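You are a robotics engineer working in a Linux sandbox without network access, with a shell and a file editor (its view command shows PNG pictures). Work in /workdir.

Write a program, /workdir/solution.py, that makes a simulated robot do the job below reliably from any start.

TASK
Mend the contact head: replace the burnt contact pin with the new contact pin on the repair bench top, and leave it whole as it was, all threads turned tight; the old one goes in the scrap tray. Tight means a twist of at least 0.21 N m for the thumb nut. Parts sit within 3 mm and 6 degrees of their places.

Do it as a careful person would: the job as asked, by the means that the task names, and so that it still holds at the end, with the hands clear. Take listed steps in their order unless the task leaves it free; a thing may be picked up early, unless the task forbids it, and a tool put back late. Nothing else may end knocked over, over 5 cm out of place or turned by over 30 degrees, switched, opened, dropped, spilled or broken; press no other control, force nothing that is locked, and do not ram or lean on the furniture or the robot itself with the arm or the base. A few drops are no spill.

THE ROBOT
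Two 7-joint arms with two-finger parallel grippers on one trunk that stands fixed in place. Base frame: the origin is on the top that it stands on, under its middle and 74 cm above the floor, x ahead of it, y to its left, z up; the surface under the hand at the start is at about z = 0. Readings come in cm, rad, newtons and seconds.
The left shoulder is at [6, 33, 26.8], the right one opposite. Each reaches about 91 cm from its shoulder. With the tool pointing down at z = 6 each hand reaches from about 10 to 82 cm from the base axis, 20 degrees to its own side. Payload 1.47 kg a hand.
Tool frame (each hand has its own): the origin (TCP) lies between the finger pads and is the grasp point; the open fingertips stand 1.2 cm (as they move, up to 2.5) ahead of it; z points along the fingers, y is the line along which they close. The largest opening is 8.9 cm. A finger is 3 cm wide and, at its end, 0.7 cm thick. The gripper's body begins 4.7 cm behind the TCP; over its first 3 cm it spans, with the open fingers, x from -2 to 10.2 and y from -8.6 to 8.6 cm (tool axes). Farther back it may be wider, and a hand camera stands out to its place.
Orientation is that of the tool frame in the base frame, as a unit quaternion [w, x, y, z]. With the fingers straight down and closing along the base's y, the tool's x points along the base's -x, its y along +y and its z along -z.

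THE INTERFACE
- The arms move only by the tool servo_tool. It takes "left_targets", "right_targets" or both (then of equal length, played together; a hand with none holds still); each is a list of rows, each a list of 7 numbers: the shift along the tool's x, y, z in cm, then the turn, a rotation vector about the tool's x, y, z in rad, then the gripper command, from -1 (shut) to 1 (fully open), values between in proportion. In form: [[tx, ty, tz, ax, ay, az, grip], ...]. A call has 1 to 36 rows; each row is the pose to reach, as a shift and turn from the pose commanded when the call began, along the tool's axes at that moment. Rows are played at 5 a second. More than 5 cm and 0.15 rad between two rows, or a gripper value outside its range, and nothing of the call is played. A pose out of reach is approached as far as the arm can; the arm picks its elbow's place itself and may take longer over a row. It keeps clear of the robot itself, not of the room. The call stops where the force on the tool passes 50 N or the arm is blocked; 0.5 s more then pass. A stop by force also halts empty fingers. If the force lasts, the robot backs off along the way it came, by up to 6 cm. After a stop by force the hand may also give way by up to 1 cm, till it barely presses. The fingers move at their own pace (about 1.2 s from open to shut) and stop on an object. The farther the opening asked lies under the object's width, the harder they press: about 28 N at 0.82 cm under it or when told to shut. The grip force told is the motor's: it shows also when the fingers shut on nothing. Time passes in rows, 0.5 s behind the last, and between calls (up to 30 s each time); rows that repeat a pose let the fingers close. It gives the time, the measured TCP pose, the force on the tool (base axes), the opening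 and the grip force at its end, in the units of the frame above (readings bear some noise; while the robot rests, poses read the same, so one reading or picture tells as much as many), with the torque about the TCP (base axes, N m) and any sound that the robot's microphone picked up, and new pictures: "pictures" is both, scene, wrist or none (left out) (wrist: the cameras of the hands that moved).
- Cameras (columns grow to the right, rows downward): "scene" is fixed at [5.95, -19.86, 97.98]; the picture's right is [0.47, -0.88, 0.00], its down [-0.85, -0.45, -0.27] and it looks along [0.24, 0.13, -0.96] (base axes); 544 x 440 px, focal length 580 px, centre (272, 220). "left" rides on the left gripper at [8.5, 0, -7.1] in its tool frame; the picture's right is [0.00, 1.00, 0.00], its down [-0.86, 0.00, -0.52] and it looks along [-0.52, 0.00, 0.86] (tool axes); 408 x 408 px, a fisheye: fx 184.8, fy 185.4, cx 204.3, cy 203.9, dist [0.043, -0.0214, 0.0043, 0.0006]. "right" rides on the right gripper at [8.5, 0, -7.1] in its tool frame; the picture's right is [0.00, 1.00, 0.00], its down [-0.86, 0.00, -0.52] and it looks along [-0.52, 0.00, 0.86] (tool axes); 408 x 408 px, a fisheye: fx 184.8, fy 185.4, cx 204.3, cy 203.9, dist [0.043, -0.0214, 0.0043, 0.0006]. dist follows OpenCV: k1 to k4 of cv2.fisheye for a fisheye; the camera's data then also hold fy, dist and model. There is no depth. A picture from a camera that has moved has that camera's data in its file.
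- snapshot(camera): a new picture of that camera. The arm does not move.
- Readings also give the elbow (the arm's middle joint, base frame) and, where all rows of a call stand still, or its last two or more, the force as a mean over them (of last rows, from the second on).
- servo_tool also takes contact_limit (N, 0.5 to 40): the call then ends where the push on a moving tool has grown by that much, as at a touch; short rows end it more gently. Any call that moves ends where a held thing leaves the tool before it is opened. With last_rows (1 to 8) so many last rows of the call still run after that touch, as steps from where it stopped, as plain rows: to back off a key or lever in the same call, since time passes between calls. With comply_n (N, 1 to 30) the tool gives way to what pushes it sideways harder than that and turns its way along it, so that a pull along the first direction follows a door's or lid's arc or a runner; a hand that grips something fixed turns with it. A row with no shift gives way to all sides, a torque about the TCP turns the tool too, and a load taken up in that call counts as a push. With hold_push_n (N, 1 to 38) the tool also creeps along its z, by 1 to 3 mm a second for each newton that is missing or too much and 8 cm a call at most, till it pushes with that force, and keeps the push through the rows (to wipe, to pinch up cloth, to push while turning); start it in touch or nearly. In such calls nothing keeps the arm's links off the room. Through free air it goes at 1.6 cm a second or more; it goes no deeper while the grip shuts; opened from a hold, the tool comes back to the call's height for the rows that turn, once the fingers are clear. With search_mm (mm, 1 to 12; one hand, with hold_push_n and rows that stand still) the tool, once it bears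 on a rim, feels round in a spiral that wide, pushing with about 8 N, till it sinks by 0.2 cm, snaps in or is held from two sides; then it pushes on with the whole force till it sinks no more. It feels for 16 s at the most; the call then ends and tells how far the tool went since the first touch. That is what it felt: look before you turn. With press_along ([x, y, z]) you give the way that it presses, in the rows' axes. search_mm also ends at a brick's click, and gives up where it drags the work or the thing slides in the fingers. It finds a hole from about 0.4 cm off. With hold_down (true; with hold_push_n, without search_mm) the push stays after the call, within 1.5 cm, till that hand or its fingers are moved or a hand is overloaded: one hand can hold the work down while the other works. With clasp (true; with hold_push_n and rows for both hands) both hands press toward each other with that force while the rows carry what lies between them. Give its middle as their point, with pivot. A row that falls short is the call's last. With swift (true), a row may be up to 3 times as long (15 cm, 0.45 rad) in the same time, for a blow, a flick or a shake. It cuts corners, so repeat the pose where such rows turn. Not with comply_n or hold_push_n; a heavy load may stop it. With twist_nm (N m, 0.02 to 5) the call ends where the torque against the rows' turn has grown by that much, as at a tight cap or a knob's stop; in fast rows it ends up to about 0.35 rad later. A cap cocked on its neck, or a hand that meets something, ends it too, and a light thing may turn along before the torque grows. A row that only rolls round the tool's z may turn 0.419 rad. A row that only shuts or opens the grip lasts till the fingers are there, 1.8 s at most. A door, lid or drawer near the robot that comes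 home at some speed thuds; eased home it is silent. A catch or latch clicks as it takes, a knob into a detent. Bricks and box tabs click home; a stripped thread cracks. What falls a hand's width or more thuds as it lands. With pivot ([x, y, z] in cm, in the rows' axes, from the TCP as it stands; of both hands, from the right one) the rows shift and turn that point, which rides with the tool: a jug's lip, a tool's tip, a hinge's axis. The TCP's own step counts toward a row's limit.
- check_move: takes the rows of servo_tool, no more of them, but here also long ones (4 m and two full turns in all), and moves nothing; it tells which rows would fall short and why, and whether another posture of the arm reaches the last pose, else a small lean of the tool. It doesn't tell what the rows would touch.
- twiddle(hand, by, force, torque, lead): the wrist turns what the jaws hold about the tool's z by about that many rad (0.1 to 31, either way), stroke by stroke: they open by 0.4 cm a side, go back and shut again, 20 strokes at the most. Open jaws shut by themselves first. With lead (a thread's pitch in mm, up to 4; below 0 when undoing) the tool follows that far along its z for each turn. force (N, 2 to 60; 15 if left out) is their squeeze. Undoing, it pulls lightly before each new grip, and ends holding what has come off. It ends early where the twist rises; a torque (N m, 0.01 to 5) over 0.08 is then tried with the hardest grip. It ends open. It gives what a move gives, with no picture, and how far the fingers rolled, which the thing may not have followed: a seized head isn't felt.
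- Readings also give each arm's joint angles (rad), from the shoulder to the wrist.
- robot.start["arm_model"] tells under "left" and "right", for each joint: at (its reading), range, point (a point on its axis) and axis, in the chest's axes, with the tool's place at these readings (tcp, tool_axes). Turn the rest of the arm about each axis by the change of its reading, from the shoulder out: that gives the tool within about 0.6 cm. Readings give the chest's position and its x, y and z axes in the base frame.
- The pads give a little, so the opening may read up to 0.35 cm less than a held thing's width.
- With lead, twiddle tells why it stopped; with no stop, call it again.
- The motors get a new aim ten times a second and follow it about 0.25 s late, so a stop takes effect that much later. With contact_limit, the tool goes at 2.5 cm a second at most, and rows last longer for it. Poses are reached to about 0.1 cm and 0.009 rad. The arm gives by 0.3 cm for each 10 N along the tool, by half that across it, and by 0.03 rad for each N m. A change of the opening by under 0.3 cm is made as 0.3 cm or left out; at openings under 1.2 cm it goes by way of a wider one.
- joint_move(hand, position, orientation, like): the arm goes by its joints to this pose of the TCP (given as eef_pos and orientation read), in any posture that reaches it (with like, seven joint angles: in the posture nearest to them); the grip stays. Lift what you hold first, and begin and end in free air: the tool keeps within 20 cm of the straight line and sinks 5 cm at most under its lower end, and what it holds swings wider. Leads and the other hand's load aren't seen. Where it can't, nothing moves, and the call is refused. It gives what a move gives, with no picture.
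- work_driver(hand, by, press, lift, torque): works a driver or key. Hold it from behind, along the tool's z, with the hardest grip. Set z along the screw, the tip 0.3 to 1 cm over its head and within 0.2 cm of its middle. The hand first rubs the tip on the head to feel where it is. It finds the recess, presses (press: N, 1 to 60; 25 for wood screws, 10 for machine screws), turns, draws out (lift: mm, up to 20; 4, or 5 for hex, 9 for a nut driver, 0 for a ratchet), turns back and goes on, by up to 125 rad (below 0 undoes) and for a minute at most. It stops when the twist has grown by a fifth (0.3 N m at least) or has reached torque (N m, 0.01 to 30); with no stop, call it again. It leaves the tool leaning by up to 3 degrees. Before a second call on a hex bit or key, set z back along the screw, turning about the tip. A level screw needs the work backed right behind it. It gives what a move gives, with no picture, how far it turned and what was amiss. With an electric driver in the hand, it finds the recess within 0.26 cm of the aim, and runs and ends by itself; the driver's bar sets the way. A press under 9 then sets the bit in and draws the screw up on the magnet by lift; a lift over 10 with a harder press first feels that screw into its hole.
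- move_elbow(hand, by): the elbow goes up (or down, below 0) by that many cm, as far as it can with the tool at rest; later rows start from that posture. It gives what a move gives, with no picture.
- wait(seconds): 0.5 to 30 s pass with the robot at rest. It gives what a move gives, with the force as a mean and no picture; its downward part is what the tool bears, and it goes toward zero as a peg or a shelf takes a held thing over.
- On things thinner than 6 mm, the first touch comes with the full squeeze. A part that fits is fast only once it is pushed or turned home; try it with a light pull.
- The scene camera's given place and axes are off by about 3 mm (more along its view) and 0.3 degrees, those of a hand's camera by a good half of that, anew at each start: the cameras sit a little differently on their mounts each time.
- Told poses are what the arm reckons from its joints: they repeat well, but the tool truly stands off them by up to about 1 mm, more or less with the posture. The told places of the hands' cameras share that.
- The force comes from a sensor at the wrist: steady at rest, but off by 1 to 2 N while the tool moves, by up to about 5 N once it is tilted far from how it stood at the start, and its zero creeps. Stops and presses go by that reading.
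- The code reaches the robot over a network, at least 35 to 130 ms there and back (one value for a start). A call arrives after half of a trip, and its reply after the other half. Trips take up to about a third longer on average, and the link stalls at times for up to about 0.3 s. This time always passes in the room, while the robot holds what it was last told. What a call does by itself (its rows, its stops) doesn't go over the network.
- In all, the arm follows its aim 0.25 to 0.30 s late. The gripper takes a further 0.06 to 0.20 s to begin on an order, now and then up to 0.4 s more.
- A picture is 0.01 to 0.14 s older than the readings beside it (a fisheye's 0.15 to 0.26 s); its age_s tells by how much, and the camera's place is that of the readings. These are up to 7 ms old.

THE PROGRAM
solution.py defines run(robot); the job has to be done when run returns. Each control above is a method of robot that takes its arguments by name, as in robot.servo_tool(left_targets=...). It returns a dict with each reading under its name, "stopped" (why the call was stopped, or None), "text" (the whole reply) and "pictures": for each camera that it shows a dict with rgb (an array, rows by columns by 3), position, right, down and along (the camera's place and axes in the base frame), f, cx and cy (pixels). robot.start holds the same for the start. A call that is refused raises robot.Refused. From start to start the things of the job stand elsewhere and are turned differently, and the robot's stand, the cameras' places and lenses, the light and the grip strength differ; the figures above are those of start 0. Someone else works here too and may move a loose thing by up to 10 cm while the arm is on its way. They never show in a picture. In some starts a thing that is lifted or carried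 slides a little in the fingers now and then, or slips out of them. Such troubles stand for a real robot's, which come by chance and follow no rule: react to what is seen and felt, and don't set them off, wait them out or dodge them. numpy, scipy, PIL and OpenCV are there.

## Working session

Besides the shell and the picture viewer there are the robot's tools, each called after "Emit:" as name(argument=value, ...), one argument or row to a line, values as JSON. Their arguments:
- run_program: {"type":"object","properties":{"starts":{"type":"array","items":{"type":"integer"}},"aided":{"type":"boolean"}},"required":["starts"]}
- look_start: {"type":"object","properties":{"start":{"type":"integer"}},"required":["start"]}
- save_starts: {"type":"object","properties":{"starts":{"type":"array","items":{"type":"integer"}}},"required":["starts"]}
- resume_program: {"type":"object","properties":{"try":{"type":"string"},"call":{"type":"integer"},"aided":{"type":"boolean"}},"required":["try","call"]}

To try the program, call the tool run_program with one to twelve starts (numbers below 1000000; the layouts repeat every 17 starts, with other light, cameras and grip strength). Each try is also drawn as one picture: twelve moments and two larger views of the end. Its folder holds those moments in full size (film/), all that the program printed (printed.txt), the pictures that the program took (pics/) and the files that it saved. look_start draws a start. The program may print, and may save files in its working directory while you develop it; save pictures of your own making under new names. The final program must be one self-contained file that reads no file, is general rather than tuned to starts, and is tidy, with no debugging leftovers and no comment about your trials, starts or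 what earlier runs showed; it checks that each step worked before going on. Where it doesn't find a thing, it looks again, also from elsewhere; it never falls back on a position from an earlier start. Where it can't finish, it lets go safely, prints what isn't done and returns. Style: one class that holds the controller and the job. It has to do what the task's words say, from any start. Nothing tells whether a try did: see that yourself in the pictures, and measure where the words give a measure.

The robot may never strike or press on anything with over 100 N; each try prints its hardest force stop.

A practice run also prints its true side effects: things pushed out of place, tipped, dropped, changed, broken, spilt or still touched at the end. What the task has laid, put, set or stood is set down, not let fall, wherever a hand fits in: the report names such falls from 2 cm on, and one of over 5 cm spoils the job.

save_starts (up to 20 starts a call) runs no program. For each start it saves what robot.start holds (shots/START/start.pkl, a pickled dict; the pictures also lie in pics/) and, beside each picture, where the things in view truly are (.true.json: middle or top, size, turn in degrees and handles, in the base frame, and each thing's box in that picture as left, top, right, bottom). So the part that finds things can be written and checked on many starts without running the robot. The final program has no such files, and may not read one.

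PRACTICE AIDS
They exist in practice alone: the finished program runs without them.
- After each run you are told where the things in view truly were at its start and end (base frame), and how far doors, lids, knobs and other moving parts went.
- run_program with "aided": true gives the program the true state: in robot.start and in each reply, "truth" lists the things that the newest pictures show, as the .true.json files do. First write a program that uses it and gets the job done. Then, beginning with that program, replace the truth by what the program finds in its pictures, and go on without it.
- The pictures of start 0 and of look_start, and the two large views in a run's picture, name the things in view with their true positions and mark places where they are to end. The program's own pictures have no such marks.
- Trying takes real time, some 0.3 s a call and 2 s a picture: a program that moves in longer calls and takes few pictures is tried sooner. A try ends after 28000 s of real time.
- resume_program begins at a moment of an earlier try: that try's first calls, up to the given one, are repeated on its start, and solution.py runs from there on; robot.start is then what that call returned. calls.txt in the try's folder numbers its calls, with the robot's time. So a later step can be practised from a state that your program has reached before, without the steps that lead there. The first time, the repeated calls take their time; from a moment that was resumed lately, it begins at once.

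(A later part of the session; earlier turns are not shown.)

```bash
cd /workdir && ls && wc -l src/* dev/tail.py && cat build.sh && cat src/a_head.py src/b_vision.py
```

```text
__pycache__
build.sh
dev
pics
runs
shots
solution.py
src
start0
  183 src/a_head.py
  187 src/b_vision.py
   43 src/c_search.py
  188 src/d_motion.py
  478 src/e_job.py
   53 dev/tail.py
 1132 total
#!/bin/sh
cd /workdir
if [ "$1" = final ]; then cat src/*.py > solution.py; else cat src/*.py dev/tail.py > solution.py; fi
python3 -m py_compile solution.py && wc -l solution.py
"""Replace the burnt pin of the contact head. Lengths are in cm, angles in rad, forces in N."""
from types import SimpleNamespace

import cv2
import numpy as np
from scipy.ndimage import map_coordinates
from scipy.spatial.transform import Rotation

UP = np.array([0.0, 0.0, 1.0])
SHOULDERS = {"left": np.array([6.0, 33.0]), "right": np.array([6.0, -33.0])}
FULL_GAP = 8.88
FINGERTIP = 2.46  # how far nearly shut fingers reach past the TCP
WRIST_RANGE = 2.7  # greatest angle between the hand's heading and the arm's direction
CELL = 0.3  # grid of the maps that pictures are laid onto

# The head, in its own frame: x along the bars, z up from the bench.
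PLATE_Z, DISC_Z, TOP_Z = 1.63, 5.0, 9.4
STUD_X, STUD_TOP = 7.6, 9.2
SOCKET_X = (-2.8, 0.0, 2.8)
PITCH = 0.125
TRAY_FLOOR = 0.4
CARRY_Z = 11.0  # the lowest point of the hand or its load travels this high
SURVEY_Z = 32.0  # above everything that stands on the bench
TWIST = 0.27  # N m, well over the 0.21 that counts as tight

# For each part: the width that the jaws take, and the fingertips' height over its foot.
GRASPS = {"nut": (3.0, 0.18), "clamp bar": (2.6, 0.14), "guide bar": (3.4, 0.14),
          "new pin": (1.2, 3.3), "burnt pin": (1.2, 3.3)}

# Weights on bench-relative RGB under which a surface is brighter than what lies beside it.
CONTRAST = {
    "light": (0.4, 0.3, 0.3),
    "dark": (-0.4, -0.4, -0.3),
    "green": (-0.6, 2.4, -2.0),
    "gold": (1.3, 0.3, -1.8),
    "red": (1.0, -0.6, -0.5),
}


def wrap(angle):
    return (angle + np.pi) % (2 * np.pi) - np.pi


def unit(vectors):
    return vectors / np.maximum(np.linalg.norm(vectors, axis=-1, keepdims=True), 1e-9)


def ramp(value, low, high):
    return np.clip((value - low) / (high - low), 0, 1)


def direction(angle):
    return np.array([np.cos(angle), np.sin(angle)])


def frame(x=0.0, y=0.0, z=0.0, rx=0.0, ry=0.0, yaw=0.0):
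    """A 4 x 4 pose from a shift and a rotation vector."""
    pose = np.eye(4)
    pose[:3, :3] = Rotation.from_rotvec([rx, ry, yaw]).as_matrix()
    pose[:3, 3] = x, y, z
    return pose


def upright(xy, z, heading):
    """A tool pose with the fingers down and the camera's side toward the heading."""
    return frame(xy[0], xy[1], z, yaw=heading) @ frame(rx=np.pi)


def raised(pose, by):
    return frame(z=by) @ pose


def grounded(pose):
    return frame(*pose[:2, 3], yaw=yaw_of(pose))


def placed(pose, points):
    return np.asarray(points) @ pose[:3, :3].T + pose[:3, 3]


def yaw_of(pose):
    return np.arctan2(pose[1, 0], pose[0, 0])


def solid(colour, size, z0, z1, at=(0.0, 0.0), shows="outline"):
    """An upright cylinder (size: radius) or box (size: two half lengths) with points along its edges.

    shows tells which edges a picture can be trusted for: the whole "outline", its upper part (the "skyline"),
    the top "rim", the rim of a "hole", or "nothing" for a solid that only hides others.
    """
    if np.isscalar(size):
        count = int(np.clip(size * 20, 12, 96))
        sides = direction(np.arange(count) * 2 * np.pi / count).T
        reach = np.full(count, size)
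        rim, rim_sides = sides * size, sides
        corners = unit(sides + np.roll(sides, -1, 0)) * size
    else:
        sides = np.array([[1.0, 0], [0, 1], [-1, 0], [0, -1]])
        reach = np.tile(size, 2)
        corners = (sides + np.roll(sides, -1, 0)) * size
        counts = [max(2, int(size[(k + 1) % 2] * 5)) for k in range(4)]
        rim = np.vstack([np.linspace(corners[k - 1], corners[k], n + 2)[1:-1] for k, n in enumerate(counts)])
        rim_sides = np.repeat(sides, counts, 0)

    def lifted(flat, z=0.0):
        return np.c_[flat, np.full(len(flat), z)]

    ups = np.tile(UP, (len(rim), 1))
    edges = [(lifted(rim + at, z1), lifted(rim_sides), ups)]
    if shows == "outline":
        edges.append((lifted(rim + at, z0), lifted(rim_sides), -ups))
        for z in np.linspace(z0, z1, int((z1 - z0) / 0.25) + 2)[1:-1]:
            edges.append((lifted(corners + at, z), lifted(sides), lifted(np.roll(sides, -1, 0))))
    points, faces_a, faces_b = (np.vstack(column) for column in zip(*edges))
    return SimpleNamespace(
        colour=colour, shows=shows, points=points, faces_a=faces_a, faces_b=faces_b,
        normals=np.vstack([lifted(sides), UP, -UP]), offsets=np.r_[reach + sides @ at, z1, -z0])


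def bar(colour, half_width, thickness, stud_hole, pin_hole):
    holes = [(stud_hole, x) for x in (-STUD_X, STUD_X)] + [(pin_hole, x) for x in SOCKET_X]
    return [solid(colour, (9.2, half_width), 0, thickness)] + [
        solid(None, radius, 0, thickness, (x, 0), "hole") for radius, x in holes]


def pin(colour):
    return [solid("gold", 0.42, 0, 1.75), solid("gold", 0.87, 1.75, 2.3), solid("gold", 0.6, 2.3, 3.7),
            solid(colour, 0.6, 3.7, 5.5), solid(colour, 0.47, 5.5, 5.9), solid(colour, 0.26, 5.9, 6.08)]


def patch(material, z, weight, band, half=(0.0, 0.0), x=0.0):
    """A level area that should (or, with a weight below zero, should not) look like a material.

    It is made of the points whose distance from a rectangle round (x, 0) lies within band.
    """
    return SimpleNamespace(material=material, z=z, weight=weight, band=band, half=half, x=x)


SCREWS = [(x, y) for x in (-8.5, 8.5) for y in (-5.0, 5.0)]
SHAPES = {
    "head": [solid("green", (10.0, 6.5), 0, PLATE_Z, shows="skyline"),
             solid("light", 5.6, PLATE_Z, DISC_Z, shows="rim"),
             solid(None, (9.5, 2.1), DISC_Z, TOP_Z, shows="nothing")]
    + [solid(None, 1.0, PLATE_Z, DISC_Z, (x, 0), "nothing") for x in (-STUD_X, STUD_X)]
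    + [solid("dark", 0.173, PLATE_Z, PLATE_Z + 0.54, at, "hole") for at in SCREWS],
    "nut": [solid("dark", 1.5, 0.56, 1.47), solid("dark", 0.455, 0, 1.47, shows="hole")],
    "clamp bar": bar(None, 1.3, 0.8, 0.47, 0.745),
    "guide bar": bar("green", 1.7, 1.0, 0.47, 0.68),
    "new pin": pin("gold"),
    "burnt pin": pin("dark"),
    "tray": [solid("red", (6.5, 5.0), 0.8, 2.5)],
}
PATCHES = {
    "head": [patch("green", PLATE_Z, 0.35, (0.01, 1.3), (8.5, 5.0)), patch("bench", 1.0, 0.2, (0.8, 2.5), (10.0, 6.5)),
             patch("light", DISC_Z, 0.45, (2.5, 5.2)), patch("light", DISC_Z, -0.3, (6.3, 7.5)),
             patch("gold", 8.0, 0.3, (0, 0.6), (2.8, 0.0))],
    "nut": [patch("dark", 1.2, 1.0, (0, 1.3)), patch("dark", 1.2, -1.0, (2.1, 2.8))],
    "clamp bar": [patch("steel", 0.8, 1.2, (0, 0.01), (9.0, 1.1)), patch("steel", 0.8, -1.0, (0.6, 1.6), (9.2, 1.3))],
    "guide bar": [patch("green", 0.8, 1.1, (0, 0.01), (9.0, 1.5)), patch("green", 0.8, -1.0, (0.7, 1.7), (9.2, 1.7))],
    "new pin": [patch("gold", 2.0, 0.35, (0, 0.7)), patch("gold", 3.8, 0.35, (0, 0.45)), patch("gold", 5.6, 0.3, (0, 0.4)),
                patch("gold", 8.5, -0.3, (0, 0.4)), patch("light", 3.0, -0.7, (1.3, 2.5))],
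    "tray": [patch("red", 1.5, 1.0, (0, 0.01), (6.2, 4.7)), patch("red", 1.5, -1.0, (0.9, 2.0), (6.5, 5.0))],
}


class ContactHeadRepair:
    """Takes the head apart with one arm, swaps the pin and builds the head up again.

    A LookupError means that a part has to be found and picked up anew, a RuntimeError that the job cannot go on.
    """

    def __init__(self, robot):
        self.robot = robot
        self.reading = robot.start
        self.hand = "right"
        self.aim = self.tool  # the pose last asked for, which later rows count from
        self.gap = FULL_GAP  # the opening last asked for
        self.mount = np.zeros(6)  # how far the hand's camera sits off its told place
        self.things = []
        self.held = None
        self.head = self.tray = None
        self.bench_map = None

    # ------------------------------------------------------------------ pictures

    def make_view(self, picture, tool=None, gap=None):
        """A picture with its camera, its colours relative to the bench's, and a mask of usable pixels."""
        view = SimpleNamespace(
            told=(np.array(picture["position"], float),
                  np.array([picture[axis] for axis in ("right", "down", "along")], float)),
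            focal=np.array([picture["f"], picture.get("fy", picture["f"])]),
            centre=np.array([picture["cx"], picture["cy"]]),
            dist=picture["dist"] if picture.get("model") == "fisheye" else None, tool=tool)
        self.correct(view, np.zeros(6) if tool is None else self.mount)
        rgb = np.asarray(picture["rgb"], np.float32)
        view.mask = np.ones(rgb.shape[:2], np.uint8)
        if view.dist is not None:
            rows, columns = np.indices(view.mask.shape)
            view.mask[(np.hypot(columns - view.centre[0], rows - view.centre[1]) > 200) | (rows > 312)] = 0
        if tool is not None:
            self.mask_fingers(view, gap)
        smooth = cv2.GaussianBlur(rgb, (0, 0), 1.0) + 2
        bench = self.bench_colour(view, smooth)
        view.image = (rgb + 2) / bench
        view.classes = self.classify(smooth / bench)
        return view

    @staticmethod
    def correct(view, mount):
        """Apply a shift and turn, in the camera's axes, to the told place of a camera."""
        position, axes = view.told
        view.position = position + mount[:3] @ axes
        view.axes = Rotation.from_rotvec(mount[3:]).as_matrix() @ axes

    @staticmethod
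    def project(view, points):
        local = (points - view.position) @ view.axes.T
        if view.dist is None:
            scale = 1 / np.maximum(local[..., 2], 1e-3)
        else:
            radius = np.hypot(local[..., 0], local[..., 1]) + 1e-9
            angle = np.minimum(np.arctan2(radius, local[..., 2]), 1.5)
            scale = angle * np.polyval([*view.dist[::-1], 1], angle ** 2) / radius
        return view.centre + view.focal * local[..., :2] * scale[..., None]

    def mask_fingers(self, view, gap):
        tip = 1.2 + (FINGERTIP - 1.2) * np.sqrt(ramp(gap, FULL_GAP, 3.5))
        for side in (-1, 1):
            for width, front in ((1.0, tip + 0.3), (1.6, tip - 1.4), (3.0, tip - 4.2)):
                corners = [(x, side * y, z) for x in (-1.6, 1.2) for y in (gap / 2 - 0.05, gap / 2 + width)
                           for z in (-4.5, front)]
                pixels = self.project(view, placed(view.tool, corners)).round().astype(np.int32)
                cv2.fillConvexPoly(view.mask, cv2.convexHull(pixels), 0)

    @staticmethod
    def sample(layer, pixels):
        pixels = np.clip(pixels, -9, 9999).astype(np.float32)
        return cv2.remap(layer, pixels[..., 0], pixels[..., 1], cv2.INTER_LINEAR)

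    def bench_colour(self, view, smooth):
        """The commonest greenish colour among the pixels that look at the bench before the robot."""
        spots = np.stack(np.meshgrid(np.arange(0, 60, 0.7), np.arange(-45, 45, 0.7), [0.0]), -1)[:, :, 0]
        pixels = self.project(view, spots)
        colours = np.log(self.sample(smooth, pixels)[self.sample(view.mask, pixels) > 0])
        tints = colours[:, [0, 2]] - colours[:, [1]]
        likely = (np.abs(tints.sum(1) + 0.2) < 0.07) & (colours[:, 1] > 3.7)
        if likely.sum() < 50:
            return np.median(smooth[view.mask > 0], axis=0)
        centre = np.median(tints[likely], axis=0)
        for radius in (0.05, 0.04, 0.03, 0.03):
            distance = np.linalg.norm(tints - centre, axis=1)
            near = distance <= max(radius, np.quantile(distance, 0.02))
            centre = tints[near].mean(0)
        return np.exp(np.median(colours[near, 1]) + np.array([centre[0], 0, centre[1]])).astype(np.float32)

    @staticmethod
    def classify(relative):
        """How much each pixel looks like each material, from 0 to 1."""
        red, light, blue = np.moveaxis(np.log(relative), -1, 0)
        red, blue = red - light, blue - light
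        grey = ramp(red + blue, 0.04, 0.11) * ramp(red, 0.35, 0.2)
        classes = {
            "bench": ramp(np.hypot(red, blue), 0.075, 0.04) * ramp(light, -0.85, -0.65) * ramp(light, 0.55, 0.4),
            "green": ramp(blue, -0.04, -0.1) * ramp(red, 0.05, 0.0),
            "light": ramp(light, 0.0, 0.25) * ramp(red, 0.02, 0.06),
            "steel": grey * ramp(light, -0.75, -0.5),
            "dark": np.maximum(ramp(light, -0.6, -0.85) * ramp(blue, -0.3, -0.15), grey * ramp(light, -0.1, -0.28)),
            "gold": ramp(red - blue, 0.3, 0.65) * ramp(blue, -0.15, -0.35) * ramp(red, 0.03, 0.13),
            "red": ramp(red, 0.4, 0.7) * ramp(blue, -0.4, -0.2),
        }
        return {name: layer.astype(np.float32) for name, layer in classes.items()}

    # ------------------------------------------------------------------ fitting shapes to edges

    @staticmethod
    def entry(body, origin, rays):
        """How far along each ray it enters a convex solid; infinite where it misses."""
        slope = rays @ body.normals.T
        crossing = (body.offsets - body.normals @ origin) / np.where(np.abs(slope) < 1e-9, 1e-9, slope)
        near = np.where(slope < -1e-9, crossing, -np.inf).max(1)
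        far = np.where(slope >= -1e-9, crossing, np.inf).min(1)
        return np.where(near < far, near, np.inf)

    def visible_edges(self, view, shape, pose):
        """The edge points of a shape that the view shows: place, outward step and colour of each."""
        eye = placed(np.linalg.inv(pose), view.position)
        bodies = [body for body in shape if body.shows != "hole"]
        found = []
        for body in shape:
            if body.shows == "nothing":
                continue
            sight = body.points - eye
            front_a, front_b = (sight * body.faces_a).sum(1) < 0, (sight * body.faces_b).sum(1) < 0
            shown = front_a != front_b if body.shows in ("outline", "skyline") else front_b
            points, sight = body.points[shown], sight[shown]
            outward = body.faces_a[shown] + (body.faces_b[shown] if body.shows == "outline" else 0)
            along = np.cross(body.faces_a[shown], body.faces_b[shown])
            across = unit(np.cross(along, sight))
            across *= np.sign((across * outward).sum(1))[:, None]
            clear = self.sample(view.mask, self.project(view, placed(pose, np.vstack([points, eye])))[None])[0, :-1] > 0
            for other in bodies:
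                if other is not body:
                    depth = self.entry(other, eye, sight + 0.12 * across)
                    merges = other.colour == body.colour and body.shows == "outline"
                    clear &= np.isinf(depth) if merges else depth > 0.97
            found += [(point, step, body.colour) for point, step in zip(points[clear], across[clear])]
        return found

    def match_edges(self, view, shape, pose, reach):
        """Look up to reach pixels to both sides of each edge point for the edge in the picture."""
        found = self.visible_edges(view, shape, pose)
        points, steps = (np.array([edge[k] for edge in found]).reshape(-1, 3) for k in (0, 1))
        pixels = self.project(view, placed(pose, points))
        normals = unit(self.project(view, placed(pose, points + 0.01 * steps)) - pixels)
        offsets = np.arange(-reach - 1, reach + 1.01, 0.25)
        spots = (pixels[:, None, None] + normals[:, None, None] * offsets[:, None, None]
                 + (normals[:, ::-1] * (1, -1))[:, None, None] * np.array([-0.8, 0, 0.8])[:, None])
        profile = np.stack([map_coordinates(view.image[..., k], (spots[..., 1], spots[..., 0]), order=1).mean(2)
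                            for k in range(3)], -1)
        change = profile[:, :-6] - profile[:, 6:]
        weights = np.array([CONTRAST.get(edge[2], (0, 0, 0)) for edge in found]).reshape(-1, 3)
        level = change.mean(2, keepdims=True)
        any_change = np.linalg.norm(level / 1.7 + 2.0 * (change - level), axis=2)
        strength = np.where(weights.any(1)[:, None], np.einsum("nsc,nc->ns", change, weights), any_change)
        offsets = offsets[3:-3]
        peak = (strength[:, 1:-1] >= strength[:, :-2]) & (strength[:, 1:-1] > strength[:, 2:])
        best = (strength[:, 1:-1] * peak * np.exp(-0.5 * (offsets[1:-1] / reach) ** 2)).argmax(1) + 1
        before, top, after = (strength[np.arange(len(best)), best + k] for k in (-1, 0, 1))
        shift = offsets[best] + 0.25 * np.clip(0.5 * (after - before) / np.maximum(2 * top - before - after, 1e-6), -1, 1)
        weight = ramp(top, 0.025, 0.1) * peak[np.arange(len(best)), best - 1]
        return SimpleNamespace(view=view, points=points, normals=normals, weight=weight,
                               pixels=pixels + normals * shift[:, None])

    def fit(self, views, name, pose, slack, reaches=(5, 3, 2, 1.5), mount_slack=(0,) * 6):
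        """Move a shape until its edges lie on the pictures' edges.

        slack is how far the pose may be off along and about its own axes, mount_slack the same for
        the camera's mount; zero fixes a value. Returns the pose and the share of edge points that agree.
        """
        spread = np.r_[slack, mount_slack]
        free = np.flatnonzero(spread)
        values = np.r_[np.zeros(6), self.mount]
        calibrating = any(mount_slack)

        def errors(matches, trial):
            if calibrating:
                for view in views:
                    self.correct(view, trial[6:])
            moved = pose @ frame(*trial[:6])
            return np.concatenate([((self.project(m.view, placed(moved, m.points)) - m.pixels) * m.normals).sum(1)
                                   for m in matches])

        for reach in reaches:
            matches = [self.match_edges(view, SHAPES[name], pose @ frame(*values[:6]), reach) for view in views]
            trust = np.concatenate([match.weight for match in matches])
            if len(trust) < 8:
                return pose, 0.0
            error = errors(matches, values)
            slopes = np.stack([(errors(matches, values + 1e-4 * np.eye(12)[k]) - error) / 1e-4 for k in free], 1)
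            step = np.zeros(len(free))
            for scale in np.geomspace(reach, max(0.3, reach / 5), 6):
                weighted = slopes.T * trust / (1 + ((error + slopes @ step) / scale) ** 2) / 0.5
                step = -np.linalg.solve(weighted @ slopes + np.diag(spread[free] ** -2.0),
                                        weighted @ error + values[free] / spread[free] ** 2)
            values[free] += step
            error = errors(matches, values)
        if calibrating:
            self.mount = values[6:]
        return pose @ frame(*values[:6]), float(np.mean((np.abs(error) < 0.8) * (trust > 0.25)))
```

```bash
cd /workdir && cat src/c_search.py src/d_motion.py
```

```text
    # ------------------------------------------------------------------ searching

    @staticmethod
    def grid(centre, radius):
        steps = np.arange(-round(radius / CELL), round(radius / CELL) + 1) * CELL
        return np.stack(np.meshgrid(steps, steps), -1) + centre

    def evidence(self, views, material, grid, z):
        """For each view and cell of a level grid: how much it looks like the material, NaN if unseen."""
        layers = []
        for view in views:
            pixels = self.project(view, np.dstack([grid, np.full(grid.shape[:2], z)]))
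            layers.append(np.where(self.sample(view.mask, pixels) > 0, self.sample(view.classes[material], pixels), np.nan))
        return np.array(layers)

    def search(self, views, patches, centre, radius, z=0.0, count=3, shun=()):
        """The likeliest places and turns of a thing, best first, as (score, pose); shun lists circles to leave out."""
        span = max(np.hypot(p.half[0] + abs(p.x), p.half[1]) + p.band[1] for p in patches)
        grid, local = self.grid(centre, radius + span), self.grid((0.0, 0.0), span)
        layers = []
        for area in patches:
            seen = self.evidence(views, area.material, grid, z + area.z)
            layers.append((np.nansum(seen, 0) / np.maximum(np.isfinite(seen).sum(0), 1)).astype(np.float32))
        turns = [0.0]
        if any(any(area.half) or area.x for area in patches):
            turns = np.arange(0, 2 * np.pi if any(area.x for area in patches) else np.pi, np.pi / 36)
        scores = np.zeros((len(turns), *grid.shape[:2]), np.float32)
        for score, yaw in zip(scores, turns):
            turned = local @ frame(yaw=yaw)[:2, :2]
            for area, layer in zip(patches, layers):
                distance = np.linalg.norm(np.maximum(np.abs(turned - (area.x, 0)) - area.half, 0), axis=2)
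                kernel = ((distance >= area.band[0]) & (distance <= area.band[1])).astype(np.float32)
                score += area.weight * cv2.filter2D(layer, -1, kernel / kernel.sum())
        best = np.where(np.linalg.norm(grid - centre, axis=2) <= radius, scores.max(0), -1)
        for middle, reach in shun:
            best[np.linalg.norm(grid - middle, axis=2) < reach] = -1
        found = []
        for _ in range(count):
            row, column = np.unravel_index(best.argmax(), best.shape)
            found.append((best[row, column], frame(*grid[row, column], z, yaw=turns[scores[:, row, column].argmax()])))
            best[np.linalg.norm(grid - grid[row, column], axis=2) < max(2.0, span / 2)] = -1
        return found

    # ------------------------------------------------------------------ moving the arm

    def read(self, name):
        return np.array(self.reading[f"{self.hand}_{name}"], float)

    @property
    def tool(self):
        pose = np.eye(4)
        pose[:3, :3] = Rotation.from_quat(np.roll(self.read("orientation"), -1)).as_matrix()
        pose[:3, 3] = self.read("eef_pos")
        return pose

    def polar(self, pose):
        """A pose's distance and direction from the shoulder, and its heading relative to that direction."""
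        offset = pose[:2, 3] - SHOULDERS[self.hand]
        azimuth = np.arctan2(offset[1], offset[0])
        return np.linalg.norm(offset), azimuth, wrap(yaw_of(pose) - azimuth)

    def wrist(self):
        """The present relative heading, counted on the side to which the last joint is wound."""
        wound = self.read("joint angles")[6] * (1 if self.hand == "left" else -1)
        return wound + wrap(self.polar(self.tool)[2] - wound)

    def rows(self, origin, poses):
        """The first poses as rows from the origin: as many as one call takes."""
        rows, last = [], np.zeros(3)
        for pose in poses[:36]:
            step = np.linalg.inv(origin) @ pose
            turn = Rotation.from_matrix(step[:3, :3]).as_rotvec()
            last = min(turn, turn - 2 * np.pi * unit(turn), key=lambda option: np.linalg.norm(option - last))
            if np.linalg.norm(last) > 6:
                break
            rows.append([*step[:3, 3].tolist(), *last.tolist(), float(np.clip(2 * self.gap / FULL_GAP - 1, -1, 1))])
        return rows

    def play(self, poses, **options):
        """Go through the poses; False if a touch or a twist ended that early."""
        while poses:
            rows = self.rows(self.aim, poses)
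            self.reading = self.robot.servo_tool(**{f"{self.hand}_targets": rows}, **options)
            self.track_aim(poses[len(rows) - 1])
            if self.held and ("left the tool" in (self.reading["stopped"] or "") or not self.grips(self.held)):
                raise LookupError(f"the {self.held.name} slipped out of the fingers")
            if self.reading["stopped"]:
                return False
            poses = poses[len(rows):]
        return True

    def track_aim(self, pose):
        """Keep count of the commanded pose; the scattering readings only correct its drift."""
        error = np.linalg.inv(pose) @ self.tool
        shift, turn = error[:3, 3], Rotation.from_matrix(error[:3, :3]).as_rotvec()
        afresh = self.reading["stopped"] or np.linalg.norm(shift) > 0.8 or np.linalg.norm(turn) > 0.1
        self.aim = pose @ frame(*np.r_[shift, turn] * (1.0 if afresh else 0.3))

    def line(self, start, goal, step):
        turn = Rotation.from_matrix(start[:3, :3].T @ goal[:3, :3]).as_rotvec()
        shift = goal[:3, 3] - start[:3, 3]
        count = int(max(1, np.ceil(np.linalg.norm(shift) / step), np.ceil(np.linalg.norm(turn) / 0.13)))
        return [frame(*shift * part) @ start @ frame(0, 0, 0, *turn * part) for part in np.linspace(0, 1, count + 1)[1:]]

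    def move(self, goal, step=2.5, hold=0, **options):
        return self.play(self.line(self.aim, goal, step) + [goal] * hold, **options)

    def lift(self, by, **options):
        return self.move(raised(self.aim, by), **options)

    def roll(self, by, rise=0.0, step=0.41, **options):
        """Turn the hand about its fingers, anticlockwise from above; a first still row lets the jaws move."""
        count = int(np.ceil(abs(by) / step))
        start = self.aim
        poses = [start @ frame(z=-rise * part, yaw=-by * part) for part in np.linspace(0, 1, count + 1)]
        return self.play(poses + poses[-1:], **options)

    def set_gap(self, gap):
        self.gap = gap
        self.play([self.aim] * 3)

    def grips(self, part):
        return abs(self.read("finger_gap") - GRASPS[part.name][0]) < 0.45

    def route(self, goal, height, bulge):
        """A level way to above the goal that swings round the shoulder and keeps the wrist off its end stops."""
        start = np.array([*self.polar(self.tool)[:2], self.wrist()])
        change = np.array(self.polar(goal)) - start
        count = int(np.ceil(max(np.hypot(abs(change[0]) + 3.2 * abs(bulge), change[1] * (start[0] + abs(change[0]))) / 3.5,
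                                abs(change[1] + change[2]) / 0.135, 1)))
        poses = []
        for part in np.linspace(0, 1, count + 1):
            radius, azimuth, wrist = start + part * change
            xy = SHOULDERS[self.hand] + (radius + bulge * np.sin(np.pi * part)) * direction(azimuth)
            poses.append(upright(xy, height, azimuth + wrist))
        return poses

    def travel(self, goal):
        """Rise, go over to the goal by the first way that is clear, and come down to it."""
        below = self.tool[2, 3] - self.hand_points(self.tool)[:, 2].min()
        height = max(CARRY_Z + below, goal[2, 3], min(self.tool[2, 3], SURVEY_Z) * (self.bench_map is None))
        routes = [self.route(goal, height, bulge) for bulge in (0, -4, 4, -8)] + [self.route(goal, max(height, SURVEY_Z), 0)]

        def tightness(poses):
            return min(1.2, *(self.room(self.hand_points(pose)) for pose in poses))

        way = next((poses for poses in routes if tightness(poses) >= 1.2), None) or max(routes, key=tightness)
        poses = self.line(self.aim, way[0], 3.5) + way[1:]
        if not self.play(poses + self.line(way[-1], upright(goal[:2, 3], way[-1][2, 3], yaw_of(goal)), 3.5)):
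            raise RuntimeError("the arm was stopped on its way")
        if np.linalg.norm(self.tool[:3, 3] - way[-1][:3, 3]) > 1.5 or not self.move(goal):
            raise RuntimeError("the arm cannot get to where the work is")

    # ------------------------------------------------------------------ room on the bench

    def map_bench(self, views):
        """Distances to whatever is not plain bench, apart from the things of the job, and to the bulky part of it."""
        grid = self.grid((25.0, 0.0), 70.0)
        seen = self.evidence(views, "bench", grid, 0.0)
        free = np.nansum(seen, 0) > np.clip(0.5 * np.isfinite(seen).sum(0), 0.5, 1.5)
        for thing in self.things:
            low = np.c_[grid.reshape(-1, 2), np.full(free.size, thing.pose[2, 3] + 1.0)]
            free |= self.distance(SHAPES[thing.name][:1], thing.pose, low).reshape(free.shape) < 2.0

        def wider_than(width):
            size = int(width / CELL) | 1
            disc = cv2.getStructuringElement(cv2.MORPH_ELLIPSE, (size, size))
            blocked = cv2.morphologyEx((~free).astype(np.uint8), cv2.MORPH_OPEN, disc)
            return CELL * cv2.distanceTransform(1 - blocked, cv2.DIST_L2, 5)

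        self.bench_map = SimpleNamespace(corner=grid[0, 0], low=wider_than(1.0), tall=wider_than(7.5))

    @staticmethod
    def distance(shape, pose, points):
        """About how far each point is from a shape; below zero inside it."""
        local = placed(np.linalg.inv(pose), points)
        return np.min([(local @ body.normals.T - body.offsets).max(1) for body in shape if body.shows != "hole"], 0)

    def rooms(self, points, ignore=()):
        """How far each point is from the nearest thing in its way."""
        if self.bench_map is None:
            return np.full(len(points), np.inf)
        cells = ((points[:, :2] - self.bench_map.corner) / CELL)[None]
        rooms = np.where(points[:, 2] < SURVEY_Z - 4, self.sample(self.bench_map.tall, cells)[0], np.inf)
        rooms = np.where(points[:, 2] < 4.5, self.sample(self.bench_map.low, cells)[0], rooms)
        for thing in self.things:
            if not thing.seated and all(thing is not other for other in (self.held, *ignore)):
                rooms = np.minimum(rooms, self.distance(SHAPES[thing.name], thing.pose, points))
        return rooms

    def room(self, points, ignore=()):
        return self.rooms(points, ignore).min()

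    def hand_points(self, tool):
        """Points on the outside of the hand, its camera and its load."""
        half = min(self.gap, 5.0) / 2
        finger = [(half, FINGERTIP), (half + 0.8, FINGERTIP), (half + 1.5, 0.8), (half + 3.2, -2.0), (half + 5.5, -4.7)]
        points = [(x, side * y, z) for x in (-1.5, 0, 1.5) for side in (-1, 1) for y, z in finger]
        points += [(x, y, -4.7) for x in np.arange(-3, 11.1, 2) for y in (-2.5, 0, 2.5)]
        points += [(*6 * direction(angle), -12) for angle in np.arange(0, 6.2, np.pi / 4)]
        if self.held:
            points += list(placed(self.held.grip, SHAPES[self.held.name][0].points[::4]))
        return placed(tool, points)

    def best_pose(self, poses, ignore=()):
        """Of several tool poses that would do, one that is in reach, has room and needs little turning."""
        def cost(pose):
            radius, _, wrist = self.polar(pose)
            strain = max(0, abs(wrist) - (WRIST_RANGE if radius > 24 else 2.0))
            return 30 * strain - 2 * min(self.room(self.hand_points(pose), ignore), 2.5) + 0.1 * abs(wrist - self.wrist())

        return min(poses, key=cost)

    def parking_place(self, part):
        """The tool pose that sets the held part down on free bench, near the hand and apart from other things."""
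        spots = self.grid(self.tool[:2, 3], 42.0)[::5, ::5].reshape(-1, 2)
        reach = np.linalg.norm(spots - SHOULDERS[self.hand], axis=1)
        spots = spots[(reach > 25) & (reach < 56)]
        rooms = self.rooms(np.c_[spots, np.full(len(spots), 1.0)])
        order = np.argsort(np.linalg.norm(spots - self.tool[:2, 3], axis=1))
        z = GRASPS[part.name][1] + FINGERTIP
        for margin in (4.5, 2.5):
            for index in order[rooms[order] > margin + 1.5]:
                azimuth = np.arctan2(*(spots[index] - SHOULDERS[self.hand])[::-1])
                for wrist in sorted(np.linspace(-2.1, 2.1, 9), key=lambda angle: abs(angle - self.wrist())):
                    pose = upright(spots[index], z, azimuth + wrist)
                    outline = placed(pose @ part.grip, SHAPES[part.name][0].points[::4]) * (1, 1, 0) + UP
                    if self.room(outline) > margin and self.room(self.hand_points(pose)) > margin / 2:
                        return pose
        raise RuntimeError(f"there is no free place for the {part.name}")
```

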